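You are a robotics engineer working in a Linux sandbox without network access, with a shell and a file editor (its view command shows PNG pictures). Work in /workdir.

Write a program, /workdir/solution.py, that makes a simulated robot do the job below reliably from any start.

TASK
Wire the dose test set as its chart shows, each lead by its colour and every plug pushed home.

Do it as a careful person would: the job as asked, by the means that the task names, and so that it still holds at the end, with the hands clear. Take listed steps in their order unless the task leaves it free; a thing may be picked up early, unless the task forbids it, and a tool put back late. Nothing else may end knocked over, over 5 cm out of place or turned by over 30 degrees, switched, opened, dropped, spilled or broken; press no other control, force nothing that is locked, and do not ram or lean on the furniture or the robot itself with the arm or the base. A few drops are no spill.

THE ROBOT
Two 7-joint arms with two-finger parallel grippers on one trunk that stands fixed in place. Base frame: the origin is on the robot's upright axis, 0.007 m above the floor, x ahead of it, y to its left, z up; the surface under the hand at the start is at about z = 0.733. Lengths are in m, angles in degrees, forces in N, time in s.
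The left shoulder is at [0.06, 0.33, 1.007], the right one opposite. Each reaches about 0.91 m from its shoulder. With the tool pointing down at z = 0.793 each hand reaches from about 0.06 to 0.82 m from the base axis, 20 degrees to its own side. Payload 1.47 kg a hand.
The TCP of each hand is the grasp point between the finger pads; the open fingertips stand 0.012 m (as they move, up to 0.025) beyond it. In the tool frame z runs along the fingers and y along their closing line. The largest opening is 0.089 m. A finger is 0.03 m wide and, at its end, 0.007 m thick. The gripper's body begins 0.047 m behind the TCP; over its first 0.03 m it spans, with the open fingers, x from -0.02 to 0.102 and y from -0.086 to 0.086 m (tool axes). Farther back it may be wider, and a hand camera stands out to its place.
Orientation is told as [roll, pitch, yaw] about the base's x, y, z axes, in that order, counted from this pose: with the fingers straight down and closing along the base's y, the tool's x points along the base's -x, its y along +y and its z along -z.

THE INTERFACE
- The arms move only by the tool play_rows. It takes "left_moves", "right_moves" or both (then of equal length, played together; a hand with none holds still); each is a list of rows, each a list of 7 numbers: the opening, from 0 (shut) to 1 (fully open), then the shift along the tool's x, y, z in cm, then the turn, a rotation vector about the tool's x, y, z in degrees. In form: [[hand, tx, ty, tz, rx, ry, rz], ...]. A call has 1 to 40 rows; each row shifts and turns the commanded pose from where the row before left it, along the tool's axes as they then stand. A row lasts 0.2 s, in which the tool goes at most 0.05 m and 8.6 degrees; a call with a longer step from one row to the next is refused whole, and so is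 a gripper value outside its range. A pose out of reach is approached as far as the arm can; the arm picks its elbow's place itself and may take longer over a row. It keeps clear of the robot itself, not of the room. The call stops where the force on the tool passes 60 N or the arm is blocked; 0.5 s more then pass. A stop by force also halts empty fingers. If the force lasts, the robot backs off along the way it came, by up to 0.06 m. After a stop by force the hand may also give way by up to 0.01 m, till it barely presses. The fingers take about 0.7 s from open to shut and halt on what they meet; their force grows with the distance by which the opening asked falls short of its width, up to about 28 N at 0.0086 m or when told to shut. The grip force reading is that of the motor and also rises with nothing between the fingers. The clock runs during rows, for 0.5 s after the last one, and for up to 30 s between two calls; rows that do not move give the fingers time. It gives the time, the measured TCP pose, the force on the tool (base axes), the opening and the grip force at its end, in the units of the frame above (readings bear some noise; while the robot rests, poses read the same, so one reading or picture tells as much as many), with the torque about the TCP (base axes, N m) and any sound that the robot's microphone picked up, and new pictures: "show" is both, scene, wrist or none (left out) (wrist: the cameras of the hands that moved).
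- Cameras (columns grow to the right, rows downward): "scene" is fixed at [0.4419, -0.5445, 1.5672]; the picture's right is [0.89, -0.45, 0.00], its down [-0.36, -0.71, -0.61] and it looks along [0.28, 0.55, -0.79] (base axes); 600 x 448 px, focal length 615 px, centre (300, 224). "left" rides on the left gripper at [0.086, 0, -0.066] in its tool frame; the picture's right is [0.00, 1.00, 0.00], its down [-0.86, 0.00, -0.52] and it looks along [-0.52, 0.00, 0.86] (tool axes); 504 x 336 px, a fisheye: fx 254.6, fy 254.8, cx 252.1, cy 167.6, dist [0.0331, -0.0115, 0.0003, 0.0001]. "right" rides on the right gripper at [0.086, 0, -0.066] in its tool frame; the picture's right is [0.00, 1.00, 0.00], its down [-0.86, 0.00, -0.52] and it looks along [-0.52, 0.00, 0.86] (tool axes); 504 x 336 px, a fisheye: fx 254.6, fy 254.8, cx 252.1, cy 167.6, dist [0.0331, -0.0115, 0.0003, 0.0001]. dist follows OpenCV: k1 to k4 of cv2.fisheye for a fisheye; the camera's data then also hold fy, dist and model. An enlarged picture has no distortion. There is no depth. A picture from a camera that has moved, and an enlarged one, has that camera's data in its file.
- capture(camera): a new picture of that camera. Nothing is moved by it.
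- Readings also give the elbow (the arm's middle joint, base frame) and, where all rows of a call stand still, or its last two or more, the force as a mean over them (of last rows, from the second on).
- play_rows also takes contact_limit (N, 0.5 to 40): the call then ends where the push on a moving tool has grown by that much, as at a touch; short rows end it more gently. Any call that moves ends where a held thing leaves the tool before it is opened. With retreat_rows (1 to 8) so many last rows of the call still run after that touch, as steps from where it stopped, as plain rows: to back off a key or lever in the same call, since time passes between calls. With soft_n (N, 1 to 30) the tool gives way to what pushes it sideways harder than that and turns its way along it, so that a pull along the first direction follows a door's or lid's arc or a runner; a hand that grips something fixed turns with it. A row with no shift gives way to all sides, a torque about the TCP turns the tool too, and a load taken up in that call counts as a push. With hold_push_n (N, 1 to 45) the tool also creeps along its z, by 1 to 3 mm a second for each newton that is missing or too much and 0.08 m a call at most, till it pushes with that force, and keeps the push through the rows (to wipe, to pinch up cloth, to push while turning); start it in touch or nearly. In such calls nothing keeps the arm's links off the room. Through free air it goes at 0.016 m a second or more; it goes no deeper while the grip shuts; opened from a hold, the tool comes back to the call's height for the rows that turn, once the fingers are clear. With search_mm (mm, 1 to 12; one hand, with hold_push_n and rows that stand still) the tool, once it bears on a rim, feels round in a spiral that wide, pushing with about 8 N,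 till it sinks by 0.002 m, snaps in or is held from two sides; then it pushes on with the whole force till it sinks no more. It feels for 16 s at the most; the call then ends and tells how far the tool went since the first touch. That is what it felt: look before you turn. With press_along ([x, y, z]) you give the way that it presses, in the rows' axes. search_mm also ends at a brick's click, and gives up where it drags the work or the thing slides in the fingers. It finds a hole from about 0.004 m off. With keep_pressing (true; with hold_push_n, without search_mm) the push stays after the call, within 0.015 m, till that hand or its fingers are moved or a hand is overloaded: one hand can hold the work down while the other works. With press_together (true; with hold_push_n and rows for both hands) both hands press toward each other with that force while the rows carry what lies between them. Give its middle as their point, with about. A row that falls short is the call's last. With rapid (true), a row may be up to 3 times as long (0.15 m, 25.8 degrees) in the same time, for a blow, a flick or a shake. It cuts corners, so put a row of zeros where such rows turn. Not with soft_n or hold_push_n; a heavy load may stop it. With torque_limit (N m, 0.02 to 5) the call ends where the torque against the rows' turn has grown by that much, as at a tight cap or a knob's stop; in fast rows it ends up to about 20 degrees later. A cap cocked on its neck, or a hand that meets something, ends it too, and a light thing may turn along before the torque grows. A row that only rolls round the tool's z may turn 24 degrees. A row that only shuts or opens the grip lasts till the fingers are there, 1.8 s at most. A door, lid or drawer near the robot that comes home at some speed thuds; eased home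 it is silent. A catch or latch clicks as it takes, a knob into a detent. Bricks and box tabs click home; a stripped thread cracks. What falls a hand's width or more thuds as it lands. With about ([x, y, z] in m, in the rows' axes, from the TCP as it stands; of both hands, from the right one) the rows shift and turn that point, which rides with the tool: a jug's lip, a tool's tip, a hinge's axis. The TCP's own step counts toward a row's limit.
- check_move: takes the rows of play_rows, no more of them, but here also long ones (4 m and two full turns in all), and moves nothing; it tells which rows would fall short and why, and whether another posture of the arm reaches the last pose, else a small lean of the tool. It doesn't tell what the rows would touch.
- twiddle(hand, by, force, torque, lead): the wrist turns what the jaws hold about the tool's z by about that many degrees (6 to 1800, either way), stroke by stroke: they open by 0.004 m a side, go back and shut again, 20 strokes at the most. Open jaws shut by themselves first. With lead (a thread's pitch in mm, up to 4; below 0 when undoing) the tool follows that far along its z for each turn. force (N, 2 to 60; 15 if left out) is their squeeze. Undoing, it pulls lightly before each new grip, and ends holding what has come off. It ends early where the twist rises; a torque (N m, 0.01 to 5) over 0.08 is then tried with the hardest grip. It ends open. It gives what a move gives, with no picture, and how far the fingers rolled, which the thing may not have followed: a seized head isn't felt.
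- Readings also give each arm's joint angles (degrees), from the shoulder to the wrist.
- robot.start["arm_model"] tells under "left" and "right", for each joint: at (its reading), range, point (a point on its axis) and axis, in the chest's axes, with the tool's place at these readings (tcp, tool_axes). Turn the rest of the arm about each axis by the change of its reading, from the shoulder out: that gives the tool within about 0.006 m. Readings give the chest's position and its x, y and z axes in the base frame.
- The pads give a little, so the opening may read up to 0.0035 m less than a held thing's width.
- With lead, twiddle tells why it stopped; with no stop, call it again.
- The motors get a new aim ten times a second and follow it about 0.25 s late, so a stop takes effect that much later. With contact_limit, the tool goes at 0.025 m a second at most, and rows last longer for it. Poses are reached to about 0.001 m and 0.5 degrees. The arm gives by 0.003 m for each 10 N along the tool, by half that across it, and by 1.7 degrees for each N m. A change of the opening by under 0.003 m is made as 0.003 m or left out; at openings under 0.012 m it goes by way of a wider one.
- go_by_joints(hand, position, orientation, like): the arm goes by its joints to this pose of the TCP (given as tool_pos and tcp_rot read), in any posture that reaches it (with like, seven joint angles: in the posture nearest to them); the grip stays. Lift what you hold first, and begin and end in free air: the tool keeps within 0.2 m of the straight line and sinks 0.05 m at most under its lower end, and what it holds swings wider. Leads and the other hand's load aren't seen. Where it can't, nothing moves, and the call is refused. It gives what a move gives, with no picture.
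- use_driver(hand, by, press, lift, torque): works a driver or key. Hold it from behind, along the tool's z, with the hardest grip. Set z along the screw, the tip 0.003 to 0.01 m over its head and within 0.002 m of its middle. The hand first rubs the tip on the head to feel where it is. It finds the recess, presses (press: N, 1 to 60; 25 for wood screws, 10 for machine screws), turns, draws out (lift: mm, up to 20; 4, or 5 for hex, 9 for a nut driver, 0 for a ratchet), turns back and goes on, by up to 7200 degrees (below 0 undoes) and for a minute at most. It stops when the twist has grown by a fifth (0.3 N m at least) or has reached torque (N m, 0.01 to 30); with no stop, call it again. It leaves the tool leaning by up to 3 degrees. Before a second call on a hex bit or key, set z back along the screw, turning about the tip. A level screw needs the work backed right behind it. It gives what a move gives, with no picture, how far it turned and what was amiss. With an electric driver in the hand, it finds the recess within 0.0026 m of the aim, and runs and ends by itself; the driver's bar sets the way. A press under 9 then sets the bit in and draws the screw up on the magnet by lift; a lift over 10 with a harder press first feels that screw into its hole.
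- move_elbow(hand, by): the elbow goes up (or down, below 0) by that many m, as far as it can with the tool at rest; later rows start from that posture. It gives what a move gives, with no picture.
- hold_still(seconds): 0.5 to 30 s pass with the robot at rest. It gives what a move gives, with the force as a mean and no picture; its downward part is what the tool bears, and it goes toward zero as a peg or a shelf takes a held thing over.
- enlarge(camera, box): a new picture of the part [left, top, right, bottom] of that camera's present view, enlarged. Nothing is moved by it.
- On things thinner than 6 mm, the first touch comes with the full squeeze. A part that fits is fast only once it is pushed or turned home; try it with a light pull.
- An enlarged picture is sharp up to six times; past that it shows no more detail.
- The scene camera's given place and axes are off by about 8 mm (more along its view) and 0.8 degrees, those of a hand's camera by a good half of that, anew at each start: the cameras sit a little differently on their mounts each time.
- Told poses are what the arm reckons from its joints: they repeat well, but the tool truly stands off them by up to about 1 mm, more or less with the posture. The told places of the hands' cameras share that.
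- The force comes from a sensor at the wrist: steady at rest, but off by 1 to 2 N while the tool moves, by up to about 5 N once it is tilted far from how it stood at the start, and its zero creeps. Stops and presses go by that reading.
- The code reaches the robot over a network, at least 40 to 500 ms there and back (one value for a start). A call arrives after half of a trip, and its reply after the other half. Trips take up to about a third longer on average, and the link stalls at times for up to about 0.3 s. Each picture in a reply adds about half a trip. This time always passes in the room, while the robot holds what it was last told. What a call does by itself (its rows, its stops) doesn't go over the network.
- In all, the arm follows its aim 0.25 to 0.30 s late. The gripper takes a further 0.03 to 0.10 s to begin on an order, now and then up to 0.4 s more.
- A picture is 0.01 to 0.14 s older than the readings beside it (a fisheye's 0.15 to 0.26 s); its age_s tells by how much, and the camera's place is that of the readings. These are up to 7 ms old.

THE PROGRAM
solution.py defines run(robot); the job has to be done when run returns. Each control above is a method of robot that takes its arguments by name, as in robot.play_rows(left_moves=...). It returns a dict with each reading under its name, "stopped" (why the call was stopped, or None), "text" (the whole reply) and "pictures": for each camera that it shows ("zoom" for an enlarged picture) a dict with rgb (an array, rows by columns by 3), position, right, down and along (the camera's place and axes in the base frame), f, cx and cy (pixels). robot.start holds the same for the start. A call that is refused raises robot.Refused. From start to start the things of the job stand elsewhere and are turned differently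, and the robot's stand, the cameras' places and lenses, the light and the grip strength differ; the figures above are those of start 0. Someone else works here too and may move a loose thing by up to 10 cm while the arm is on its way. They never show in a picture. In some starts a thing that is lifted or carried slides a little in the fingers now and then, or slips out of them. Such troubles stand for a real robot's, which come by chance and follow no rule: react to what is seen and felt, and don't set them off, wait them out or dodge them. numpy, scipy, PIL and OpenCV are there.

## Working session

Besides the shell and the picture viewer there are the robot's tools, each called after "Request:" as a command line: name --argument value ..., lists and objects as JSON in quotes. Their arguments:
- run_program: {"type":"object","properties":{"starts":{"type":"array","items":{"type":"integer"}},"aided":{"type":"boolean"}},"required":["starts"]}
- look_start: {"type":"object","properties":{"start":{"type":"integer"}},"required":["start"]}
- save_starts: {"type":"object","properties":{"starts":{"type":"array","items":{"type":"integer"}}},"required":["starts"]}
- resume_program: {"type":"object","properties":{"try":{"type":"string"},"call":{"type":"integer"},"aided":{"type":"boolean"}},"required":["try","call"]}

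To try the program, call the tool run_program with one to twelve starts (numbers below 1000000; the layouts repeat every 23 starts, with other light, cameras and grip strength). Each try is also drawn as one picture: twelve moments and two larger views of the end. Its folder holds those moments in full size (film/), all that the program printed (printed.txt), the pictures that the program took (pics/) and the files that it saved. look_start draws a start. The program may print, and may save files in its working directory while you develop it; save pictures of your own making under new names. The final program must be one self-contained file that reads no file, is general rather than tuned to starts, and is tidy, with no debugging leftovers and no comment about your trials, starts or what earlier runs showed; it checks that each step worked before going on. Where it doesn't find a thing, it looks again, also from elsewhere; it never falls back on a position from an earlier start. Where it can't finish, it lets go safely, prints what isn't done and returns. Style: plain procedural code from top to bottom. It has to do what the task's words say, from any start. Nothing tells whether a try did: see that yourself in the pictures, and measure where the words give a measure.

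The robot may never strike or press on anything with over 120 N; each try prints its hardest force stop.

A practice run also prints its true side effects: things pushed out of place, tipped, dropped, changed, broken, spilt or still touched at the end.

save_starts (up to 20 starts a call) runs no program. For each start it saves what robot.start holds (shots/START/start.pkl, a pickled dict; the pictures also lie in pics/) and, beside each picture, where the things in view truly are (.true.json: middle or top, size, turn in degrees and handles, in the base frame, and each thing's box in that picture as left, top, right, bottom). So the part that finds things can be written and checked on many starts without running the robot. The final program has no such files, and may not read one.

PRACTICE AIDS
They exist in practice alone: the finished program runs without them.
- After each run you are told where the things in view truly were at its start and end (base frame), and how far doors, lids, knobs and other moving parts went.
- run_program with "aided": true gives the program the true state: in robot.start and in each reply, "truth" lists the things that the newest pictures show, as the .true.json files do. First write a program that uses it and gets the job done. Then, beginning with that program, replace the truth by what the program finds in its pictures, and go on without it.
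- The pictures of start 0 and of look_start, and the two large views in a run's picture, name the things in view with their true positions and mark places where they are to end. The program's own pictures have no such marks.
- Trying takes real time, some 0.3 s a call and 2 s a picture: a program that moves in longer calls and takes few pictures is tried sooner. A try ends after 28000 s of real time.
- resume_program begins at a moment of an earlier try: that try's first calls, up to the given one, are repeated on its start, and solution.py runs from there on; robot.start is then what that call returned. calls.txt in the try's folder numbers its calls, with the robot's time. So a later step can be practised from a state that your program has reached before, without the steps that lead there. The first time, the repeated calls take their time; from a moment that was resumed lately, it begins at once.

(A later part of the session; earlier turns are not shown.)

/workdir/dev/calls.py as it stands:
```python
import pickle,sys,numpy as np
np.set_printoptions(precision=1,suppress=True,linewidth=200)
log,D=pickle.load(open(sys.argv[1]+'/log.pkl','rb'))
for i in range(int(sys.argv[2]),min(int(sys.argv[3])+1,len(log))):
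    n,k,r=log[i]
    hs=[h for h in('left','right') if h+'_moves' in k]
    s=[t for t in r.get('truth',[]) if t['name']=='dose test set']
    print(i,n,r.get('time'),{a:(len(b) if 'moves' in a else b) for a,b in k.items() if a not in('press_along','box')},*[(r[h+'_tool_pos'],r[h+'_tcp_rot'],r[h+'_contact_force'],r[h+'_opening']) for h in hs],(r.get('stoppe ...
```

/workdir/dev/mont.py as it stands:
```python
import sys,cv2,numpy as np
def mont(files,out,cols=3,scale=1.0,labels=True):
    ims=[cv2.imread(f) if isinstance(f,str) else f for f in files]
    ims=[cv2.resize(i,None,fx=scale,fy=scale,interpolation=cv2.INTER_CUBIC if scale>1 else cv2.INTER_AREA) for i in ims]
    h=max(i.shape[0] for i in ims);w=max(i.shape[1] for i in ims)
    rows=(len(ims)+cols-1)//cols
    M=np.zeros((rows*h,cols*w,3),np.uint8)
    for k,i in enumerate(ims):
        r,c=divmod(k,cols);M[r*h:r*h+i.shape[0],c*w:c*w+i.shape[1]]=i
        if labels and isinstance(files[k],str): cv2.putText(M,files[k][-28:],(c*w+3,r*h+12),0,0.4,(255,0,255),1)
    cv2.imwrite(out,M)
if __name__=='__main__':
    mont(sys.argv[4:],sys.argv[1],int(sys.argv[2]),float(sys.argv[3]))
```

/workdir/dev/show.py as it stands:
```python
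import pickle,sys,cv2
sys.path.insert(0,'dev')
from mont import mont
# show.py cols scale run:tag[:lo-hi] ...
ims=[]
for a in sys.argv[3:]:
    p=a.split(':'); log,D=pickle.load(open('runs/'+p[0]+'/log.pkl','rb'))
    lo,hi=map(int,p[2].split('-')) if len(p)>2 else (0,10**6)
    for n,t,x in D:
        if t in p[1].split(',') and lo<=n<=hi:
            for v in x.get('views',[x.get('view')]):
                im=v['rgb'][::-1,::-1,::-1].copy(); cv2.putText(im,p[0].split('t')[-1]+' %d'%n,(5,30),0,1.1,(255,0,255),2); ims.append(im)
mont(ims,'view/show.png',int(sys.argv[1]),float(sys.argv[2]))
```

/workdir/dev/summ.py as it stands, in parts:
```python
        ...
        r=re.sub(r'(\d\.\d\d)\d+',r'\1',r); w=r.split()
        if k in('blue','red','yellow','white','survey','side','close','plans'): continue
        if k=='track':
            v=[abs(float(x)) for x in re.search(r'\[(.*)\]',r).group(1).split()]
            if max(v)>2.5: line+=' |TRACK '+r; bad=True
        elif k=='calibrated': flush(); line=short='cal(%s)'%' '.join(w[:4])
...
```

```bash
cd /workdir; python3 dev/summ.py runs/009_start[0-3] | cut -c1-420
```

```text
== 009_start0  cal(23 16 8 0.18)
[22] POWER 0.88 [-109.5 220.7] 88.5 0.83 left 8 0 4 0 0.99 0 0.69 |dn 0.91 4.2 F |cl 14.0 4.0 |TRACK 6 [0.9 2.8 -0.2] 6 |br [-181.2 -120.8] -0.43 23.6 |ih 1.24 [-0.2 0. 0.] 0.11 [-1.7 0.2] |a:-12.8(-0.6,-0.1) |c:-5.2 |8:-2.2 |14:0.3* |1:0.4(-0.,0.9) |SHORT right [-1.1 1. -11.3] [0. -0.1 -0.] |SHORT right [-1.7 1.3 -8.3] [0. 0.2 0.3] |gap True 0.6 [-1.4 2.7] 1.26 => True True |SHORT right [-0.2 0.1 -5.] [-0.3 -0.1 0.2
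[53] kV 0.86 [-208.8 171.1] 43.0 0.67 left 8 0 4 0 0.99 0 0.53 |dn 0.81 3.5 F |cl 14.0 4.4 |br [-218.7 -170.8] -0.33 23.8 |ih 1.21 [-0.2 0.3 0.5] 0.05 [0.8 1.2] |a:-17.5(0.3,0.1) |c:-4. |8:-1.5 |14:2.* |1:2.1(0.4,-0.1) |SHORT right [-0.6 0.1 -10.3] [0. 0. -0.1] |SHORT right [-0.3 0.3 -5.8] [0.2 0.1 -0.1] |gap True 0.00 [-0.7 1.9] 1.31 => True True
[84] DOSE 0.86 [-61.5 -222.7] -93.0 1.12 right 2 4 4 0 1 0 0.78 |dn 0.26 2.6 F |cl 14.0 2.8 |br [-202.1 162.5] 0.06 25.3 |ih 1.08 [-0.3 0.1 -0.3] 0.02 [-0.8 1.1] |a:-33.5(0.1,-0.1) |c:-14.9 |8:-9.9 |14:-8.3 |20:-0.5 |26:2.1* |1:2.4(-0.1,-1.2) |SHORT left [-0.9 -0.5 -10.6] [-0. 0.1 -0.] |SHORT left [0.3 -1.2 -6.6] [-0.3 -0.1 0.] |gap True 0.0 [0.7 2.] 1.12 => True True
[116] ion 0.86 [-81.4 208.2] 87.0 0.84 left 8 0 4 0 0.99 0 0.73 |dn 1.01 2.3 F |cl 14.0 2.5 |br [-210.4 66.7] 0.36 25.3 |ih 1.15 [-0.2 -0. 0.5] -0.12 [0.1 1.2] |a:-34.2(0.2,-0.1) |c:-11.6 |8:-9.1 |14:-6.1 |20:2.8* |1:2.7(0.5,-1.4) |SHORT right [-0.8 1.4 -12.3] [0. 0. 0.1] |gap True -0.2 [0. 1.3] 1.23 => True True
[148] bat 0.87 [-107. -222.] -96.0 0.86 right 8 0 4 0 0.99 0 0.75 |dn 0.31 2.8 F |cl 13.6 3.0 |br [-193.7 -70.8] 0.16 25.7 |ih 1.25 [-0.5 -0. -0.5] -2.50 [-0.4 0.5] |a:-12.8(0.5,0.4) |c:-4.8 |8:-3.1 |14:-2.5 |20:1.4* |1:1.4(0.1,-0.) |SHORT left [0. -0.6 -13.5] [0.1 0.1 0.] |gap True 0.19 [-1.3 2.] 1.26 => True True
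[179] PRINT 0.81 [-141. -194.7] -88.5 1.88 right 22 0 2 0 0.59 0.32 0.73 |dn 0.36 2.0 F |cl 18.0 4.5 |br [-202.1 120.8] 0.26 24.7 |ih 1.07 [-1.6 0.3 -0.6] 2.76 [-0.7 0.9] |a:-12.6(0.2,0.1) |c:-5.2 |8:-3.5 |14:1.2* |1:1.2(0.,-0.2) |SHORT left [-0.6 -0.2 -11.] [-0. 0.1 -0.1] |SHORT left [0.2 -1.3 -6.9] [-0. -0.2 0.1] |gap True -0.00 [0.6 4.] 1.25 => True True
[209] prn 0.56 [-138.4 220.2] 67.0 0.75 left 8 0 4 0 0.99 0 0.62 |dn 0.91 1.9 F |cl 12.0 3.9
[223] sens 0.86 [-172. -190.1] -45.5 0.69 right 8 0 4 0 0.99 0 0.61 |dn 0.21 2.9 F |cl 14.0 3.2 |br [-202.1 33.3] 0.16 24.5 |ih 1.28 [-0.3 0.1 -0.4] -0.03 [-0.6 0.9] |a:-16.7(-0.3,0.) |c:-3.8 |8:-1.5 |14:2.8* |1:2.7(-0.1,-1.) |SHORT left [-0. -2. -12.8] [0.1 -0. 0.2] |gap True 0.0 [0.7 2.] 1.23 => True True
[254] prn 0.55 [-137.9 220.2] 67.0 0.75 left 8 0 4 0 0.99 0 0.62 |dn 0.71 1.6 F |cl 12.0 2.6
[266] prn 0.55 [-137.1 220.3] 67.0 0.75 left 8 0 4 0 0.99 0 0.62 |DRAW white 1.44 left 2 0 4 0 1 0 0.62 [-1.7 -3.6 0.] |dn 1.15 1.4 F |SHIFT [-44.1 -32.8 -7.] 2.8
[279] prn 0.55 [-181.9 189.] 68.5 0.74 left 8 0 4 0 0.99 0 0.58 |dn 0.81 1.7 F |cl 12.0 4.8
[291] prn 0.56 [-181.9 188.6] 67.0 0.74 left 8 0 4 0 0.99 0 0.58 |dn 1.01 1.8 F |cl 12.0 2.0
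[304] prn 0.55 [-180.4 187.8] 65.5 0.74 left 8 0 4 0 0.99 0 0.58 |DRAW white 1.45 left 2 0 4 0 1 0 0.58 [-1.8 -3.7 0.] |dn 0.85 2.4 F |SHIFT [3.3 -54.5 -7.] 2.8
[317] prn 0.56 [-176.9 133.4] 61.5 0.74 left 8 0 4 0 0.99 0 0.63 |dn 0.81 2.4 F |cl 12.0 3.6
[329] prn 0.56 [-175.8 132.4] 58.5 0.73 left 8 0 4 0 0.99 0 0.63 |dn 1.01 1.8 F |cl 12.0 4.8
[341] prn 0.56 [-176.5 133.] 58.5 0.73 left 8 0 4 0 0.99 0 0.63 |DRAW white 1.45 left 2 0 4 0 1 0 0.62 [-2.1 -3.4 0.] |dn 1.05 1.8 F |SHIFT [-4.7 -53.9 -7.] 5.6 real 1415 cpu 41
== 009_start1  cal(23 16 8 0.13)
[22] POWER 0.86 [-107.5 223.] 96.0 0.85 left 8 0 4 0 0.99 0 0.72 |dn -0.27 0.9 F |cl 13.7 0.9 |TRACK 6 [-0.1 -3.6 -0.] 6 |br [-225.5 -128.3] -0.62 25.6 |ih 1.24 [-1. 0.2 -0.8] 0.14 [4.3 -0.2] |a:-12.6(0.4,-0.1) |c:-6. |8:-4.3 |14:-3.8 |20:7.5* |1:7.5(-0.2,0.3) |SHORT right [-4. 2.8 -11.4] [-0.1 -0.1 -0.1] |gap False -1.69 [-5.9 10.1] 0.66 => True True |TRACK 12 [7.5 1.4 -0.9] 12
[55] PRINT 0.89 [-162. -184.1] -48.5 0.69 right 8 0 4 0 0.99 0 0.56 |dn 0.12 2.9 F |cl 18.0 2.9 |br [-217.2 120.] -0.62 23.9 |ih 1.06 [0.8 0.4 -2.1] -0.67 [3.1 0.1] |a:-12.1(0.3,-0.3) |c:-5. |8:-3.7 |14:4.9* |1:4.9(0.3,-0.1) |SHORT left [-3. -1.6 -13.] [0. 0. -0.1] |gap True -0.01 [1.3 4.7] 1.28 => True True |TRACK 12 [3.9 -0.2 0.3] 12
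[86] DOSE 0.86 [-63. -220.3] -85.5 1.05 right 8 4 4 0 0.94 0 0.72 |dn 0.14 1.1 F |cl 14.0 3.1 |br [-180. 157.2] 0.37 25.4 |ih 1.11 [-0.8 0.3 0.1] -0.11 [2.4 0.1] |a:-33.6(-0.2,0.4) |c:-11.2 |8:-6.7 |14:-0.9* |1:-0.8(0.4,0.8) |SHORT left [-0.8 -0.1 -11.8] [-0. 0. -0.1] |SHORT left [-0.9 -0.3 -6.4] [0. 0.3 0.1] |gap True 0.4 [0. 1.3] 0.93 => True True
[115] bat 0.84 [-112.3 -203.5] -65.5 0.76 right 8 0 4 0 0.99 0 0.65 |dn 0.22 2.1 F |cl 14.8 3.1 |br [-180. -66.2] -0.42 26.4 |ih 0.94 [-0.8 0. -0.1] -0.66 [2.2 0.5] |a:-12.3(0.5,-0.4) |c:-4.8 |8:-2.7 |14:1.8 |20:9.1* |1:9.1(-0.5,0.2) |SHORT left [-5. -2.4 -19.4] [-0.1 -0.5 0.6] |gap False -2.00 [-1.9 10.1] 0.71 => True True |TRACK 12 [4.4 -1.5 0.9] 12
[147] kV 0.86 [-204. 221.4] 90.0 1.54 left 8 -4 2 0 0.95 0.22 0.58 |dn 9.08 1.6 
[158] ion 0.87 [-21.3 188.8] 28.5 1.10 left 14 -4 4 0 0.73 0 0.76 |dn -0.49 0.5 F |cl 13.7 0.8 |br [-208.9 62.1] -0.82 25.1 |ih 1.08 [-2.3 0.2 -0.2] 0.91 [2.4 -0.4] |a:-34.1(-0.2,0.1) |c:-28. |8:-16.7 |14:-7.2 |20:5.4* |1:5.4(0.1,0.8) |SHORT right [-4.1 1.3 -13.6] [-0. -0.2 -0.4] |gap False -1.42 [-1.3 8.] 0.94 => True True |TRACK 12 [3.7 0.2 -0.7] 12
[189] prn 0.83 [-176. 209.1] 145.5 0.97 left 8 0 4 0 0.99 0 0.69 |dn -0.17 0.4 F |cl 17.6 0.5 |br [-180. -37.2] -0.02 25.0 |ih 1.09 [-0.2 0.4 -1.9] -0.08 [2.7 -0.6] |a:-12.9(0.,0.3) |c:-8.7 |8:-5.8 |ih 1.15 [0. 0. -0.1] -1.01 [2.6 -0.8] |a:-12.6(0.5,-0.1) |c:-9. |8:-5.8 |s:0.5*(-0.5,1.) |1:0.5(-0.5,1.) |SHORT right [-1.4 0.5 -11.8] [-0.1 0. -0.] |SHORT right [1.3 0.2 -6.7] [0.2 -0.1 -0.] |gap True 1.16 [-2.6 3.9] 1.2
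[225] kV 0.87 [-203.5 221.7] 91.5 0.87 left 8 0 4 0 0.99 0 0.61 |dn 0.02 1.7 F |cl 13.7 2.9 |br [-175.8 -153.1] 0.07 24.3 |ih 1.30 [-1. 0.2 -0.7] -0.06 [2.9 0.] |a:-17.(0.3,-0.2) |c:-4.4 |8:-2.5 |14:1.3* |1:1.4(-0.4,0.3) |SHORT right [-1.3 -0.7 -11.8] [-0. 0. -0.1] |SHORT right [-0.8 -0.2 -7.3] [0.2 0.1 0.] |gap True -0.6 [-0.7 0.6] 1.32 => True True
[255] sens 0.87 [-187.3 -210.] -73.0 0.75 right 8 0 4 0 0.99 0 0.56 |dn 0.02 2.8 F |cl 13.7 3.4 |br [-200.7 37.2] -0.12 24.8 |ih 1.18 [-1. 0.3 -0.6] 0.79 [3.1 0.5] |a:-17.(-0.3,0.1) |c:-4.1 |8:-2.6 |14:1.4* |1:1.4(0.4,-0.5) |SHORT left [-1.3 -3.3 -13.6] [0.1 -0. 0.1] |gap True 0.40 [-0.7 1.9] 1.13 => True True g0.59 g1.40 g0.2 g0.4 g0.4 g-0.0 g1.2 g-0.4 real 1349 cpu 31
== 009_start2  cal(24 16 8 0.23)
[22] DOSE 0.86 [-61.5 -191.4] -133.0 inf None None |DRAW blue 1.55 left 2 -8 4 0 0.99 0 0.98 [-73.1 68.2 -0.] |dn 0.06 0.2 F |SHIFT [-13.5 41.4 -7.] 20.8
[33] POWER 0.86 [-93.9 185.1] 127.0 0.94 left 8 0 4 0 0.98 0 0.73 |dn 0.20 2.5 F |cl 12.7 3.0 |br [-209.5 -138.4] 0.05 24.3 |ih 1.22 [-0.8 0.2 -0.8] -0.10 [0. 0.5] |a:-12.3(-0.1,-0.4) |c:-7.7 |8:-5.1 |ih 1.24 [-0. -0. -0.1] 0.09 [0.2 0.3] |a:-11.5(0.5,0.) |c:-7. |8:-4.7 |14:-3.1 |20:1.5* |1:1.6(0.1,-0.1) |SHORT right [-1. 0.9 -7.8] [0. 0. 0.1] |SHORT right [0.7 1.7 -6.3] [0.2 -0.1 0.4] |gap True -0.6 [0. 0.6] 1.26 =>
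[73] PRINT 0.75 [-156.4 -161.] -74.5 0.74 right 8 0 4 0 0.99 0 0.53 |dn 0.30 1.6 F |cl 16.8 3.6 |br [-205.7 123.] -0.24 25.3 |ih 1.03 [0.7 0.3 -1.7] 0.48 [-0. 1.1] |a:-11.8(0.1,0.1) |c:-3.8 |8:-2.3 |14:2.5* |1:2.6(0.5,-0.4) |SHORT left [-0.8 -0.8 -10.5] [0. 0. 0.] |SHORT left [-0.1 -1.5 -6.4] [0.2 0.2 0.] |gap True 0.59 [0.7 4.7] 1.25 => True True
[105] DOSE 0.86 [-72.1 -185.1] -98.5 0.85 right 8 0 4 0 0.98 0 0.66 |dn 0.40 2.8 F |cl 12.7 3.0 |br [-209.5 138.4] -0.54 23.4 |ih 1.14 [-0.8 0.1 -0.6] 0.08 [0.2 1.] |a:-31.5(-0.2,0.1) |c:-13.2 |8:-8.1 |14:-6.5 |20:2.4* |1:2.4(-0.2,-0.4) |SHORT left [-1.4 -0.8 -10.6] [0. 0.1 0.1] |SHORT left [-0.7 -2.4 -7.5] [0.4 -0.2 -0.] |gap True -0.2 [0.7 2.] 1.02 => True True
[137] kV 0.85 [-201. 185.5] 105.5 0.84 left 8 0 4 0 0.98 0.00 0.56 |dn 0.20 2.5 F |cl 12.7 2.6 |br [-167.2 -157.6] 0.15 22.9 |ih 1.24 [-0.9 0.1 -1.6] -2.78 [-0.2 0.7] |a:-16.6(-0.3,-0.4) |c:-7. |8:-4.2 |14:-2.7 |20:-0.8 |26:0.9* |1:0.6(0.3,-0.6) |SHORT right [-0.6 0.2 -9.9] [-0. -0.1 0.] |SHORT right [-1. 0.8 -5.4] [-0.2 -0.1 0.2] |gap True 1.40 [0. 1.9] 1.35 => True True
[169] bat 0.85 [-110. -146.] -87.0 0.81 right 8 0 4 0 0.98 0 0.62 |dn 0.40 2.7 F |cl 12.7 2.6 |TRACK 7 [3. 0.8 0.3] 7 |br [-198. -61.5] -0.24 25.6 |ih 1.22 [-0.9 0.1 -0.2] -0.01 [-1.2 0.1] |a:-11.4(0.2,0.3) |c:-9.5 |8:-6.6 |ih 1.22 [-0.1 0. -0.1] -1.10 [-1.3 0.2] |a:-11.6(0.3,-0.2) |c:-6.4 |8:-5.3 |s:-2.1*(-0.6,1.4) |1:-2.1(-0.6,1.4) |SHORT left [-0.7 -1.1 -12.2] [-0. -0.1 -0.1] |gap True 1.8 [0.7 3.3] 1.15 => True T
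[211] ion 0.85 [-35. 195.7] 96.0 inf None None |DRAW blue 1.66 left 2 16 4 0 0.66 0 0.65 [-99.5 -10.5 0.] |dn -0.27 1.0 F |SHIFT [-51.5 -3.5 -7.] 20.8
[225] prn 0.73 [-147.4 191.4] 85.5 0.80 left 8 0 4 0 0.99 0 0.62 |dn 0.10 1.4 F |cl 16.8 1.1 |br [-201.8 -65.3] 0.05 23.9 |ih 0.98 [1.3 0.3 -2.3] 0.02 [-0.9 0.2] |a:-12.3(0.4,-0.1) |c:-4.7 |8:-4.2 |14:-1.9 |20:1.7* |1:1.7(0.3,-0.3) |SHORT right [-0.1 1.4 -10.5] [-0. 0. -0.] |SHORT right [0.9 0.8 -7.] [0.3 -0.2 0.3] |gap True 0.20 [0. 3.3] 1.16 => True True
[257] ion 0.84 [-37. 196.4] 96.0 inf None None |DRAW blue 1.32 left 2 12 4 0 0.87 0 0.67 [-99.5 -10.5 0.] |dn -0.12 0.5 F |SHIFT [-49.5 -4.2 -7.] 20.4
[270] sens 0.86 [-200.5 -188.7] -78.5 0.74 right 8 0 4 0 0.98 0 0.46 |dn 0.40 2.7 F |cl 12.7 3.4 |br [-198. 46.1] -0.04 25.3 |ih 1.18 [-1.2 0.1 -0.2] 0.02 [-1.2 0.6] |a:-16.1(-0.3,-0.5) |c:-11. |8:-5.5 |14:-4.2 |20:0.4* |1:0.4(-0.1,0.6) |SHORT left [-2. -1.7 -12.5] [-0. 0.1 0.1] |gap True 0.60 [0. 1.9] 1.04 => True True
[301] ion 0.84 [-43.1 199.] 97.0 inf None None |DRAW blue inf None None [0. 0. 0.]
[306] ion 0.84 [-43.4 199.4] 98.5 inf None None |DRAW blue 1.31 left 2 12 4 0 0.87 0 0.66 [-98.9 -14.8 0.] |dn 0.07 0.9 F |SHIFT [-50.8 -7.2 -7.] 20.4
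[320] ion 0.84 [-50. 199.1] 98.5 1.56 left 2 -7 2 0 1 0 0.70 |dn -0.04 -0.2 F |cl 13.2 0.0 |br [-198. 46.1] 0.05 23.2 |ih 1.01 [-0.5 -0. -0.6] 0.18 [0.5 0.8] |a:-31.(0.1,-0.1) |c:-13.4 |8:-8.7 |14:-7.2 |20:2.* |1:2.(-0.1,-1.1) |SHORT right [0.5 2.9 -12.3] [-0.2 -0.3 0.3] |gap True 0.0 [0.7 1.3] 1.14 => True True g0.2 g0.40 g0.4 g1.80 g0.6 g0.41 g0.99 g1.57 real 1488 cpu 49
== 009_start3 
cal(24 16 8 0.18) |SEARCHED (array([684. , -88. , 756.7]), np.float64(0.0)) |TRACK 12 [-4.4 0.8 0.3] 5 |TRACK 12 [-4.7 0.8 0.4] 7
[27] DOSE 0.87 [-16.3 -163.2] -51.5 inf None None |DRAW blue 1.95 right 2 0 4 0 1 0 0.77 [-3.7 5.1 0.] |dn -0.37 -0.3 F |SHIFT [-60. 30.3 -7.] 3.7
[40] DOSE 0.86 [-65.3 -125.6] -35.5 0.71 right 8 0 4 0 0.98 0 0.72 |dn -0.20 0.9 F |cl 13.1 0.4 |TRACK 5 [0.8 2.7 0.] 5 |br [-213.1 156.4] 0.63 24.4 |ih 1.14 [-1.1 0.2 -1.3] -0.10 [-1.4 -1.1] |a:-32.6(0.3,0.) |c:-9.9 |8:-2.9 |14:-1.* |1:-0.9(0.4,0.8) |SHORT left [-0.3 -0.6 -11.1] [0. 0. 0.] |SHORT left [-1.6 -1.2 -7.8] [0.2 0. -0.2] |gap True 0.4 [-0.7 1.4] 0.95 => True True |TRACK 12 [-0. -3.1 -0.1] 7
[69] POWER 0.87 [-89.8 185.3] 105.5 0.91 left 8 0 4 0 0.98 0 0.83 |dn -0.70 0.7 F |cl 12.9 0.8 |br [-213.1 -129.] -0.06 23.7 |ih 1.16 [-1.6 -0.3 -1.2] -1.19 [-0.1 -1.1] |a:-12.3(-0.,0.1) |c:-6.2 |8:-2.2* |1:-2.2(-0.,1.2) |SHORT right [0. 0.6 -9.3] [0. -0.2 0.2] |SHORT right [-1. 0.7 -6.1] [-0.2 -0.2 0.] |gap True 0.2 [0.7 2.] 1.22 => True True
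[98] PRINT 0.80 [-170.8 -178.5] -101.5 1.10 right 8 -4 4 0 0.93 0.03 0.64 |dn 1.30 2.3 F |cl 17.3 3.1 |TRACK 6 [1.2 2.6 0.1] 6 |br [-201.4 125.1] -0.46 25.9 |ih 1.07 [1.9 0.3 -4.1] -0.60 [-1.4 -1.5] |a:-12.5(0.3,0.2) |c:-5.5 |8:-5.5 |ih 1.13 [0.2 -0.1 -0.1] -0.56 [-1.3 -1.] |a:-11.8(0.3,-0.5) |c:-5. |8:-5.1 |s:-0.5(0.1,-0.6) |14:1.1* |1:1.3(0.2,-0.6) |SHORT left [-0.8 -0.1 -12.3] [0. -0.1 -0.] |gap True -0.19 [0.7 -0
[144] kV 0.86 [-193.5 208.] 93.0 0.98 left 14 0 4 0 0.82 0 0.68 |dn -0.55 1.5 F |cl 12.9 0.9 |br [-205.3 -160.3] -0.56 24.9 |ih 1.19 [-1.6 -0.3 -1.4] -0.41 [-0.1 -0.7] |a:-16.5(0.1,0.2) |c:-6. |8:-1.4* |1:-1.3(-0.3,0.7) |SHORT right [0.2 1.3 -10.2] [0. 0. -0.1] |SHORT right [0.4 1.1 -6.5] [0. -0.2 -0.] |gap True 0.2 [0.7 2.] 1.26 => True True
[174] bat 0.86 [-93.6 -178.] -65.5 0.77 right 8 0 4 0 0.98 0 0.69 |dn -0.60 0.1 F |cl 13.1 0.3 |TRACK 7 [-0.1 2.7 0.2] 7 |br [-209.2 -27.4] -0.46 24.3 |ih 1.15 [-1.6 0.2 -1.5] 0.17 [-1.6 -0.5] |a:-12.5(0.1,-0.3) |c:-9.6 |8:-2.8 |14:0.1* |1:0.1(0.2,0.5) |SHORT left [-0.3 -0.7 -14.4] [-0. 0. -0.] |gap True 0.0 [-1.3 1.3] 1.24 => True True |TRACK 12 [0.8 -2.9 -0.] 6
[208] prn 0.83 [-149. 220.] 70.0 0.78 left 8 0 4 0 0.99 0 0.68 |dn -0.40 1.1 F |cl 16.8 1.4 |br [-209.2 -31.3] 0.23 25.2 |ih 0.98 [0.3 0. -3.] -0.16 [-0.4 -0.8] |a:-12.(-0.1,0.7) |c:-3.4 |8:0.6* |1:0.8(0.1,-0.) |SHORT right [-0.6 1.8 -9.7] [-0.1 -0. 0.1] |SHORT right [0.8 0.8 -6.8] [0.2 -0.3 0.3] |gap True 0.00 [0.7 1.9] 1.17 => True True
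[236] ion 0.86 [-23.6 197.4] 61.5 inf None None |DRAW blue 2.61 left 22 -12 2 0 0.29 0 0.78 [-87.9 47.7 0.] |dn -0.06 1.3 F |SHIFT [-52.6 25.4 -7.] 17.3
[248] ion 0.85 [-81.5 209.] 88.5 0.86 left 8 0 4 0 0.98 0 0.81 |dn 0.19 1.3 F |cl 14.0 1.4 |br [-201.4 50.8] -0.46 24.7 |ih 0.89 [-3.2 -0.5 -0.2] 0.63 [0.5 -0.4] |a:-32.4(-0.1,-0.3) |c:-28.3 |8:-15.6 |14:-5.6 |20:3.3* |1:3.3(-0.4,1.5) |SHORT right [-3.4 0.9 -14.2] [0. -0.2 -0.4] |gap True -1.6 [1.4 0.1] 0.84 => True True |TRACK 12 [3.3 0.1 -0.6] 5 |SEARCHED (array([688. , -88. , 756.7]), np.float64(0.0)) |TRACK 12 [-
[286] sens 0.87 [-185.6 -209.2] -80.0 0.77 right 8 0 4 0 0.98 0 0.56 |dn 0.09 -0.1 F |cl 12.9 -0.1 |TRACK 7 [0.5 3.1 0.2] 7 |br [-201.4 43.] -0.26 25.8 |ih 1.15 [-1.8 0.1 -1.8] -0.07 [-1.6 -2.6] |a:-16.3(0.1,0.1) |c:-15. |8:-8.2 |14:-2.2* |1:-2.1(0.4,1.9) |SHORT left [-0.4 -1.3 -14.2] [0. -0.2 0.2] |gap True 0.4 [-0.7 0.6] 1.09 => True True |TRACK 12 [-0.9 -3.1 -0.3] 5 |SEARCHED (array([688. , -88. , 756.7]), np.floa
```

```bash
cd /workdir; sed -i "s/'close','plans'): continue/'close','plans','SHORT'): continue/; s/if max(v)>2.5/if max(v)>3.6/" dev/summ.py; python3 dev/summ.py runs/009_start[4-7] | cut -c1-480
```

```text
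== 009_start4  cal(23 16 8 0.17) DOSE*14 POWER*14 PRINT*14
[116] ion 0.84 [-27. 195.5] 115.5 inf None None |DRAW blue 2.08 right 8 16 2 0 0.55 0 0.87 [-90.3 -43.1 0.] |dn 0.67 1.9 F |SHIFT [-53. -23.2 -7.] 17.6 bat*14 kV*14
[192] ion 0.85 [-32.4 150.] 101.5 inf None None |DRAW blue 2.06 left 8 16 2 0 0.55 0 0.82 [-98. -19.9 0.] |dn 0.07 1.0 F |SHIFT [-47.6 -10.5 -7.] 17.2 sens*14
[236] ion 0.86 [-35.9 146.3] 110.0 inf None None |DRAW blue 4.38 right 8 4 4 0 0.60 0.17 0.70 [-5. -14.8 0.] |dn 1.32 4.2 F |SHIFT [-44.1 -47.8 -7.] 2.8 |HOOKED [-176.6 -10.3 111.5] [5. 0.2 -1.6]
[255] ion 0.77 [-56.9 65.3] 74.0 inf None None |DRAW blue 2.62 left 8 -4 4 0 0.60 0.14 0.95 [-3.5 -5. 0.] |dn 0.32 2.3 F |SHIFT [-47.7 -16. -7.] 3.6 prn*14
[299] ion 0.76 [-76.1 43.6] 57.0 2.48 left 2 -7 2 4 0.54 0.41 0.93 |dn 6.99 3.4 
[312] ion 0.76 [-77.2 45.4] 61.5 1.41 left 2 -7 4 0 1 0.17 0.93 |DRAW blue 2.18 right 2 -4 4 0 0.96 0.36 0.76 [-2.8 -3.6 0.] |dn 2.35 3.9 F |SHIFT [-43.8 -0.2 -7.] 3.2
[326] ion 0.63 [-82.8 39.8] 44.5 2.36 left 2 -7 2 4 0.54 0.33 0.92 |dn 2.39 3.8 F |cl 11.2 5.1
[338] ion 0.67 [-80.9 41.] 40.0 1.03 left 8 -4 4 0 0.94 0.01 0.94 |dn 0.22 4.3 F |cl 14.0 4.6 |CARRY False stopped in row 4 (left hand): the force on the tool changed by as much as 
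[353] ion 0.58 [-91.9 43.9] 48.5 1.02 left 8 -4 4 0 0.94 0 0.93 |DRAW blue 1.73 right 8 0 4 0 0.79 0.22 0.66 [-3.1 -2.6 0.] |dn 1.30 3.5 F |SHIFT [-41.4 1.3 -7.] 6.8 real 1696 cpu 47
== 009_start5  cal(24 16 8 0.29) POWER*14 DOSE*20
[84] kV 0.86 [-190.3 169.6] 121.5 0.90 left 8 0 4 0 0.98 0 0.65 |dn 1.71 3.7 F |cl 12.8 3.5 |br [-198.4 -161.8] 0.26 24.7 |ih 1.27 [0. 0.1 -0.4] 0.25 [2.3 2.] |a:-15.9(0.3,0.1) |c:-7.3 |8:-2.2 |14:-1.8 |20:-1. |26:3.9 |32:11.2 |1:11.(1.6,0.) |gap False -3.26 [-7.4 10.1] 0.64 => False True |TRACK 4 [12.9 -0.7 -1.9] 4 bat*20
[153] ion 0.86 [-14.5 174.1] 28.5 inf None None |DRAW blue 1.52 left 2 0 4 0 1 0 0.84 [-3.6 -1.9 0.] |dn 0.55 1.3 F |SHIFT [-60.6 -4.6 -7.] 3.2 ion*14 prn*20
[233] PRINT 0.78 [-142. -200.7] -90.0 inf None None |DRAW white 1.97 right 8 0 2 0 0.79 0.08 0.76 [0. 4.3 0.] |dn 0.81 2.8 F |SHIFT [36.1 58.2 -7.] 3.2
[247] PRINT 0.76 [-119.1 -170.1] -70.0 0.96 right 14 0 4 0 0.85 0 0.82 |dn 0.47 3.2 F |cl 17.3 3.4 |br [-198.4 127.1] 0.96 25.1 |ih 0.96 [3.8 0.1 1.1] -2.58 [2. 1.4] |a:-11.5(0.3,-0.1) |c:-1.8 |8:2.5 |14:2.6 |20:2.7 |26:7.5 |1:8.(0.,-3.) |gap False -2.19 [5.4 2.6] 1.21 => False True |TRACK 12 [5. 0.4 0.5] 12 sens*20 g1.39 g0.0 g0.40 g5.19 g0.2 g4.40 g1.79 g0.40 g5.24
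[320] finish PRINT |dn -0.71 0.2 F |br [-198.4 127.1] 0.86 24.4 |6:1.9 |14:3.2 |20:3.4 |26:7.6* |1:6.7(-2.7,2.9) |HOOKED [-42.8 -56.9 153.3] [-0.1 0.4 -0.3] |gap True 0.39 [1.3 6.] 1.22 => True True g4.38 finish*20 g1.59 g0.20 g0.60 g-0.4 g0.4 g0.18 g1.79 g0.79 real 1716 cpu 40
== 009_start6  cal(23 16 8 0.17) POWER*20
[53] DOSE 0.86 [-27. -182.8] -80.0 inf None None |DRAW blue 2.22 right 2 20 2 0 0.64 0 0.80 [-98.5 -17.4 -0.] |dn -0.15 -0.5 F |SHIFT [-52.8 -9.5 -7.] 17.6
[64] DOSE 0.87 [-29.7 -186.1] -75.5 inf None None |DRAW blue 2.07 right 2 -20 4 0 0.51 0 0.79 [-96.8 -25. -0.] |dn -0.03 -0.5 F |SHIFT [-50.1 -14.4 -7.] 22.1
[76] PRINT 0.85 [-174.8 -202.5] -97.0 1.02 right 14 0 4 0 0.85 0 0.77 |dn -0.74 0.4 F |cl 17.6 0.4 |br [-198.5 122.8] 0.34 24.4 |ih 1.11 [-1.2 0.5 -1.8] -0.81 [1.9 -1.4] |a:-12.3(-0.3,0.1) |c:-8.3 |8:-6.5 |ih 1.11 [-0. -0.1 -0.] -1.87 [2.1 -1.4] |a:-11.9(-0.1,-0.1) |c:-9.3 |8:-7.1 |s:-1.2*(-0.4,0.7) |1:-1.2(-0.4,0.6) |gap True 1.22 [2.7 2.6] 1.18 => True True kV*14
[145] DOSE 0.87 [-30. -187.5] -74.5 inf None None |DRAW blue 2.15 right 8 0 4 0 0.79 0 0.92 [-2.1 6.5 0.] |dn -0.10 -0.6 F |SHIFT [-49.8 23.8 -7.] 2.0 prn*14 DOSE*20
[219] bat 0.86 [-125.2 -182.4] -101.5 0.90 right 8 0 4 0 0.99 0 0.83 |dn -0.30 -1.0 F |cl 13.7 -1.0 |br [-202.6 -53.2] -0.26 25.0 |ih 1.18 [-2.5 0.2 -0.6] -0.40 [1.3 -0.4] |a:-12.(-0.1,0.4) |c:-7.5 |8:-5.7 |ih 1.21 [-0.1 0.1 0.2] -0.60 [1.3 -0.4] |a:-12.9(0.2,-0.4) |c:-9.6 |8:-5.9 |s:-0.7*(-0.,-0.3) |1:-0.6(-0.2,-0.3) |gap True 1.4 [-0.7 0.] 1.21 => True True ion*20 sens*14 g0.58 g0.20 g0.59 g0.80 g-0.4 g0.79 g1.20 g0.97 real 1530 cpu 48
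== 009_start7  cal(23 16 8 0.18)
[22] DOSE 0.86 [-47.4 -194.1] -117.0 inf None None |DRAW blue 1.30 right 2 12 4 0 0.88 0 0.63 [-89.1 45.4 -0.] |dn 0.26 3.0 F |SHIFT [-28.5 34.7 -7.] 21.2
[34] POWER 0.85 [-103. 205.4] 90.0 0.84 left 8 0 4 0 0.98 0 0.7 |dn 0.41 2.0 F |cl 12.8 2.2 |br [-212. -132.2] -0.34 23.9 |ih 1.23 [-0.6 0.1 -0.7] -0.04 [0.4 0.2] |a:-12.1(0.3,-0.2) |c:-7.1 |8:-5.1 |ih 1.24 [0. -0. -0.1] 0.36 [0.5 0.1] |a:-11.3(0.9,0.2) |c:-5.8 |8:-4.8 |14:-4.1 |20:-2.1 |26:11.1* |1:11.(-2.4,0.3) |gap False -2.0 [-2.1 10.1] 1.0 => True True |TRACK 11 [8.6 -2. -1.2] 11
[77] DOSE 0.86 [-75.2 -170.3] -106.0 0.88 right 8 0 4 0 0.98 0 0.70 |dn 0.61 2.7 F |cl 12.8 2.8 |br [-184.8 194.5] -0.14 24.0 |ih 1.21 [0. -0.1 -0.3] -0.11 [0.3 1.3] |a:-31.6(-0.3,0.1) |c:-15.8 |8:-12.9 |14:-8.6 |20:-7.8 |26:-1.9 |32:16.5 |1:16.7(3.7,-0.4) |gap False -0.90 [-10.2 9.3] 0.59 => False True |NOTRACK 1 |SEARCHED (array([656. , -64. , 748.4]), np.float64(-1.0)) PRINT*20
[149] kV 0.86 [-199. 161.9] 127.0 0.92 left 8 0 4 0 0.98 0 0.66 |dn 0.31 1.7 F |cl 13.3 2.2 |br [-208.1 -163.4] 0.15 23.0 |ih 1.23 [-1. 0.3 -0.2] 0.35 [0. 0.4] |a:-16.7(0.1,0.2) |c:-11. |8:-5.4 |14:-3.8 |20:-2.8 |26:7.6* |1:7.8(0.6,0.7) |gap False -3.18 [-0.7 10.1] 1.08 => True True |TRACK 12 [7.2 -0.3 -0.6] 12
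[185] bat 0.87 [-102. -205.4] -90.0 0.83 right 8 0 4 0 0.98 0 0.67 |dn 0.51 2.3 F |cl 13.3 3.2 |br [-200.3 -50.6] -0.24 24.7 |ih 1.25 [-1.4 -0.2 -0.] -0.12 [-0.1 0.6] |a:-12.3(0.3,0.6) |c:-6.8 |8:-6.1 |ih 1.26 [0. 0. 0.] -0.28 [-0.6 0.5] |a:-11.8(-0.2,-0.4) |c:-8.9 |8:-6.2 |s:-3.4(-0.2,-0.2) |14:-3.3 |20:3.8 |26:11.3* |1:11.2(-0.3,0.6) |gap False -3.18 [0. 10.1] 0.97 => True True |TRACK 12 [6.6 -1. 1.3] 12 prn*14
[260] ion 0.86 [-26.7 194.1] 101.5 inf None None |DRAW blue 2.25 left 2 20 2 0 0.59 0 0.72 [-98. -19.9 0.] |dn -0.11 -0.4 F |SHIFT [-49.1 -11.3 -7.] 17.1
[272] ion 0.87 [-29.6 194.] 101.5 inf None None |DRAW blue 2.10 left 8 16 2 0 0.50 0 0.71 [-98. -19.9 0.] |dn -0.02 0.1 F |SHIFT [-50.1 -11.2 -7.] 16.8
[284] sens 0.86 [-175. -163.] -61.5 0.72 right 8 0 4 0 0.98 0 0.56 |dn 0.71 3.5 F |cl 12.8 3.8 |br [-200.3 46.7] -0.34 25.5 |ih 1.23 [-0.8 -0.1 -0.4] -0.09 [0.3 0.4] |a:-16.4(0.3,-0.3) |c:-7.7 |8:-5.3 |14:-4. |20:-2.3 |26:11.5* |1:11.6(1.6,0.4) |gap False -2.59 [1.4 10.1] 0.85 => True True |TRACK 11 [8. 1.6 1.3] 11
[316] ion 0.86 [-33.2 194.4] 104.0 inf None None |DRAW blue inf None None [0. 0. 0.]
[321] ion 0.86 [-33.4 195.] 105.5 inf None None |DRAW blue 1.67 left 2 16 4 0 0.67 0 0.74 [-96.4 -26.7 0.] |dn -0.38 0.5 F |SHIFT [-50.2 -12.2 -7.] 20.9
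[334] ion 0.86 [-37.3 196.] 105.5 inf None None |DRAW blue 1.47 left 8 12 4 0 0.61 0 0.73 [-96.4 -26.7 0.] |dn -0.14 0.7 F |SHIFT [-50.2 -13.2 -7.] 21.2
[347] ion 0.48 [-19.4 -15.2] 7.0 inf None None
[352] ion 0.86 [-41.6 195.6] 105.5 inf None None |DRAW blue 1.33 left 2 12 4 0 0.88 0 0.75 [-96.4 -26.7 0.] |dn -0.13 1.5 F |SHIFT [-49.9 -12.8 -7.] 20.9
[366] ion 0.86 [-47.6 195.5] 110.0 inf None None |DRAW blue 1.12 left 8 8 4 0 0.79 0 0.73 [-94. -34.2 0.] |dn -0.26 1.5 F |SHIFT [-47.7 -16.6 -7.] 21.2 real 1406 cpu 52
```

```bash
cd /workdir; cat > dev/setmove.py <<'E'
import pickle,numpy as np,sys
for d in sys.argv[1:]:
    log,D=pickle.load(open(d+'/log.pkl','rb')); last=None; out=[]; first=None
    for i,(n,k,r) in enumerate(log):
        for t in r.get('truth',[]):
            if t['name']!='dose test set': continue
            c=np.array(t['centre'])*1000
            if first is None: first=c
            if last is not None and np.linalg.norm(c-last)>1.5: out.append('%d:%s(%d,%d)'%(i,k.get('hold_push_n',''),*np.rint(c-last)[:2]))
            last=c
    print(d,np.rint(last-first)[:2],' '.join(out))
E
python3 dev/setmove.py runs/009*
```

```text
runs/009_start0 [2. 0.] 
runs/009_start1 [21.  0.] 42:20(6,1) 73:14(3,0) 133:14(2,-1) 134:20(2,0) 176:20(3,1)
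runs/009_start2 [3. 0.] 
runs/009_start3 [6. 0.] 268:20(3,1)
runs/009_start4 [ 2. -1.] 
runs/009_start5 [22.  2.] 106:26(5,1) 107:32(6,2) 140:20(2,-1) 268:26(5,0)
runs/009_start6 [4. 0.] 
runs/009_start7 [48. -3.] 65:26(9,0) 99:26(5,-1) 100:32(12,2) 172:26(6,1) 215:20(3,-1) 216:26(3,-1) 303:26(7,-1)
```

```bash
cd /workdir; cat > dev/both.py <<'E'
import pickle,sys,numpy as np
log,D=pickle.load(open(sys.argv[1]+'/log.pkl','rb'))
for i in range(int(sys.argv[2]),int(sys.argv[3])+1):
    n,k,r=log[i]
    if n!='play_rows': continue
    s=[t for t in r.get('truth',[]) if t['name']=='dose test set']
    print(i,k.get('hold_push_n',''),*[(h[0],r[h+'_tool_pos'],r[h+'_tcp_rot'],r[h+'_contact_force']) for h in('left','right')],r.get('heard') or '',s and (s[0]['centre'][:2],s[0]['yaw']))
E
python3 dev/both.py runs/009_start7 96 101; python3 dev/both.py runs/009_start1 40 43;  python3 - <<'E'
import pickle
log,D=pickle.load(open('/workdir/runs/009_start7/log.pkl','rb'))
for i in range(85,101):
    if log[i][1].get('keep_pressing'): print(log[i][2]['text'][-300:])
print(log[100][2]['text'][-260:])
E
```

```text
96 8 ('l', [0.4659, 0.1415, 0.773], [-0.3, -0.1, -3.8], [-8.2, 3.4, 24.9]) ('r', [0.599, -0.0797, 0.8091], [-0.3, -7.4, -3.9], [-6.9, -0.7, 1.3])  ([0.568, -0.059], -94.0)
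97 14 ('l', [0.466, 0.1415, 0.773], [-0.3, -0.1, -3.8], [-7.5, 3.3, 23.9]) ('r', [0.6034, -0.0801, 0.8093], [-0.3, -7.1, -3.8], [-12.7, 0.1, 2.1])  ([0.568, -0.059], -94.0)
98 20 ('l', [0.4658, 0.1416, 0.773], [-0.3, -0.1, -3.7], [-7.3, 3.2, 24.1]) ('r', [0.6043, -0.0801, 0.8093], [-0.4, -6.8, -3.8], [-19.7, -0.1, 2.1])  ([0.568, -0.06], -94.0)
99 26 ('l', [0.4687, 0.1392, 0.7732], [-0.2, -0.1, -3.9], [-3.6, 2.2, 24.1]) ('r', [0.6103, -0.0806, 0.8095], [-0.3, -6.6, -3.3], [-24.2, 0.7, 1.2])  ([0.573, -0.061], -93.0)
100 32 ('l', [0.4736, 0.1367, 0.7733], [-0.5, -0.9, -3.9], [4.7, -1.4, 24.8]) ('r', [0.6288, -0.0786, 0.8093], [0.2, -6.7, -1.8], [-21.6, 3.1, -0.3])  ([0.585, -0.059], -92.0)
101 1 ('l', [0.4737, 0.1367, 0.7733], [-0.5, -0.8, -4.0], [4.0, -1.2, 25.3]) ('r', [0.6288, -0.0785, 0.8089], [0.6, -7.3, -2.2], [-3.1, 1.8, -1.4])  ([0.585, -0.059], -92.0)
40 8 ('l', [0.6294, -0.0151, 0.8097], [0.4, -6.8, 3.5], [-8.9, 0.8, 1.6]) ('r', [0.4428, -0.2147, 0.7716], [-0.3, 0.0, 3.5], [-8.6, -5.6, 25.1])  ([0.586, -0.074], -87.0)
41 14 ('l', [0.6301, -0.015, 0.8099], [0.5, -6.3, 3.3], [-13.8, 0.6, 1.9]) ('r', [0.4428, -0.2147, 0.7716], [-0.3, 0.0, 3.5], [-8.1, -5.5, 24.7])  ([0.587, -0.074], -87.0)
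42 20 ('l', [0.6413, -0.0143, 0.8096], [0.3, -6.5, 3.2], [-9.0, -2.3, -1.8]) ('r', [0.4472, -0.2115, 0.7719], [0.2, -0.2, 3.3], [-0.2, 0.2, 24.9]) snap ([0.593, -0.073], -87.0)
43 1 ('l', [0.641, -0.0143, 0.8093], [0.2, -7.2, 3.4], [-1.2, -2.6, -2.0]) ('r', [0.4472, -0.2115, 0.7719], [0.2, -0.1, 3.3], [-0.7, 0.1, 25.2])  ([0.593, -0.073], -87.0)
_gripper_force: 28.2
right_joint angles: [65.8, 23.1, -38.4, 117.2, 15.4, 38.7, -157.1]
right_elbow: [0.1519, -0.2039, 1.2601]
left joints allow a turn about the tool's z of: [10.0, -360.0]
chest position: [-0.0004, -0.0, 1.0069]
chest axes: [[1.0, 0.0, 0.0006], [0.0, 1.0, 0.0], [-0.0006, 0.0, 1.0]]
9.6, -29.3, 95.4, 21.8, 44.7, -166.8]
right_elbow: [0.2249, -0.1801, 1.2041]
right joints allow a turn about the tool's z of: [360.0, -50.0]
chest position: [-0.0007, -0.0001, 1.007]
chest axes: [[1.0, 0.0, 0.0008], [0.0, 1.0, 0.0001], [-0.0008, -0.0001, 1.0]]
```

```bash
cd /workdir; python3 dev/calls.py runs/009_start2 261 265 | cut -c1-200;  python3 dev/calls.py runs/009_start7 338 342 | cut -c1-200; python3 - <<'E'
import pickle
log,D=pickle.load(open('/workdir/runs/009_start0/log.pkl','rb'))
last=None
for i,(n,k,r) in enumerate(log[:215]):
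    for t in r.get('truth',[]):
        if t['name']=='white plug' and t['centre'][1]>0.1:
            s=(t['centre'],t['yaw'],t['foot_top_z'])
            if s!=last: print(i,[a for a in k if 'moves' in a],s)
            last=s
E
python3 dev/show.py 4 0.6 009_start0:close:205-210 009_start0:survey:205-208 009_start4:survey:250-254 009_start4:close:335-339 009_start5:close:245-248 009_start5:inhand:250-270
```

```text
261 play_rows 629.0 {'left_moves': 8, 'contact_limit': 6} ([0.5893, 0.1509, 0.7822], [12.1, -1.9, -87.8], [-0.4, 1.0, 0.5], 0.0204)   ([0.551, -0.046, 0.792], -94.0)
262 play_rows 630.7 {'left_moves': 4, 'contact_limit': 6} ([0.5762, 0.1509, 0.7871], [12.7, -2.1, -93.4], [0.3, 0.0, 0.5], 0.0208) stopped in row 2 (left hand): the force on the tool changed by as muc
263 play_rows 632.3 {'left_moves': 3, 'contact_limit': 6} ([0.5625, 0.1504, 0.7891], [12.9, -1.8, -97.9], [-0.2, 0.1, 1.8], 0.0208) stopped in row 2 (left hand): the force on the tool changed by as mu
264 play_rows 634.2 {'left_moves': 2, 'contact_limit': 6} ([0.5573, 0.1524, 0.8131], [12.8, -1.9, -97.8], [-0.3, 0.1, -0.5], 0.0204)   ([0.551, -0.046, 0.792], -94.0)
265 play_rows 641.2 {'left_moves': 5, 'contact_limit': 6} ([0.5573, 0.1522, 0.9637], [12.8, -1.9, -97.8], [-0.1, 0.1, -0.4], 0.0204)   ([0.551, -0.046, 0.792], -94.0)
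338 play_rows 817.1 {'left_moves': 8, 'contact_limit': 6} ([0.6324, 0.1374, 0.7782], [12.1, -7.9, -76.0], [-0.1, -0.8, 0.7], 0.0212)   ([0.607, -0.062, 0.787], -90.0)
339 play_rows 818.6 {'left_moves': 5, 'contact_limit': 6} ([0.6236, 0.1355, 0.7798], [12.8, -7.9, -81.7], [0.6, -0.3, 2.8], 0.0215) stopped in row 2 (left hand): the force on the tool changed by as mu
340 play_rows 820.0 {'left_moves': 4, 'contact_limit': 6} ([0.6157, 0.1347, 0.782], [12.7, -7.6, -88.1], [1.2, -0.9, 1.5], 0.0215) stopped in row 2 (left hand): the force on the tool changed by as muc
341 play_rows 821.9 {'left_moves': 2, 'contact_limit': 6} ([0.6103, 0.1377, 0.8058], [12.5, -7.7, -88.0], [-0.4, -1.0, -0.7], 0.0212)   ([0.607, -0.062, 0.787], -90.0)
342 play_rows 828.9 {'left_moves': 5, 'contact_limit': 6} ([0.6102, 0.138, 0.9588], [12.6, -7.7, -88.0], [-0.2, -1.1, -0.6], 0.0212)   ([0.607, -0.062, 0.787], -90.0)
0 [] ([0.505, 0.222, 0.747], -9.0, [0.741, 0.753])
35 ['left_moves'] ([0.506, 0.222, 0.747], -9.0, [0.741, 0.753])
40 ['left_moves'] ([0.506, 0.222, 0.747], -10.0, [0.741, 0.753])
59 ['left_moves'] ([0.506, 0.223, 0.747], -11.0, [0.741, 0.753])
105 ['right_moves'] ([0.506, 0.223, 0.747], -12.0, [0.741, 0.753])
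152 ['right_moves'] ([0.506, 0.223, 0.747], -13.0, [0.741, 0.753])
168 ['right_moves'] ([0.507, 0.223, 0.747], -13.0, [0.741, 0.753])
186 ['left_moves'] ([0.506, 0.223, 0.747], -13.0, [0.741, 0.753])
188 ['left_moves'] ([0.506, 0.223, 0.747], -14.0, [0.741, 0.753])
190 ['left_moves'] ([0.507, 0.223, 0.747], -14.0, [0.741, 0.753])
192 ['right_moves'] ([0.51, 0.222, 0.75], -14.0, [0.741, 0.76])
193 [] ([0.521, 0.22, 0.75], -16.0, [0.741, 0.759])
194 ['right_moves'] ([0.521, 0.22, 0.75], -42.0, [0.741, 0.759])
195 ['right_moves'] ([0.521, 0.22, 0.75], -38.0, [0.741, 0.759])
196 ['right_moves'] ([0.522, 0.22, 0.75], -36.0, [0.741, 0.759])
197 ['right_moves'] ([0.522, 0.22, 0.75], -33.0, [0.741, 0.759])
198 ['right_moves'] ([0.522, 0.22, 0.75], -31.0, [0.741, 0.759])
200 ['right_moves'] ([0.522, 0.22, 0.75], -30.0, [0.741, 0.759])
201 ['right_moves'] ([0.522, 0.22, 0.75], -35.0, [0.741, 0.759])
202 ['left_moves'] ([0.522, 0.22, 0.75], -34.0, [0.741, 0.759])
214 ['left_moves'] ([0.522, 0.22, 0.75], -39.0, [0.741, 0.759])
```

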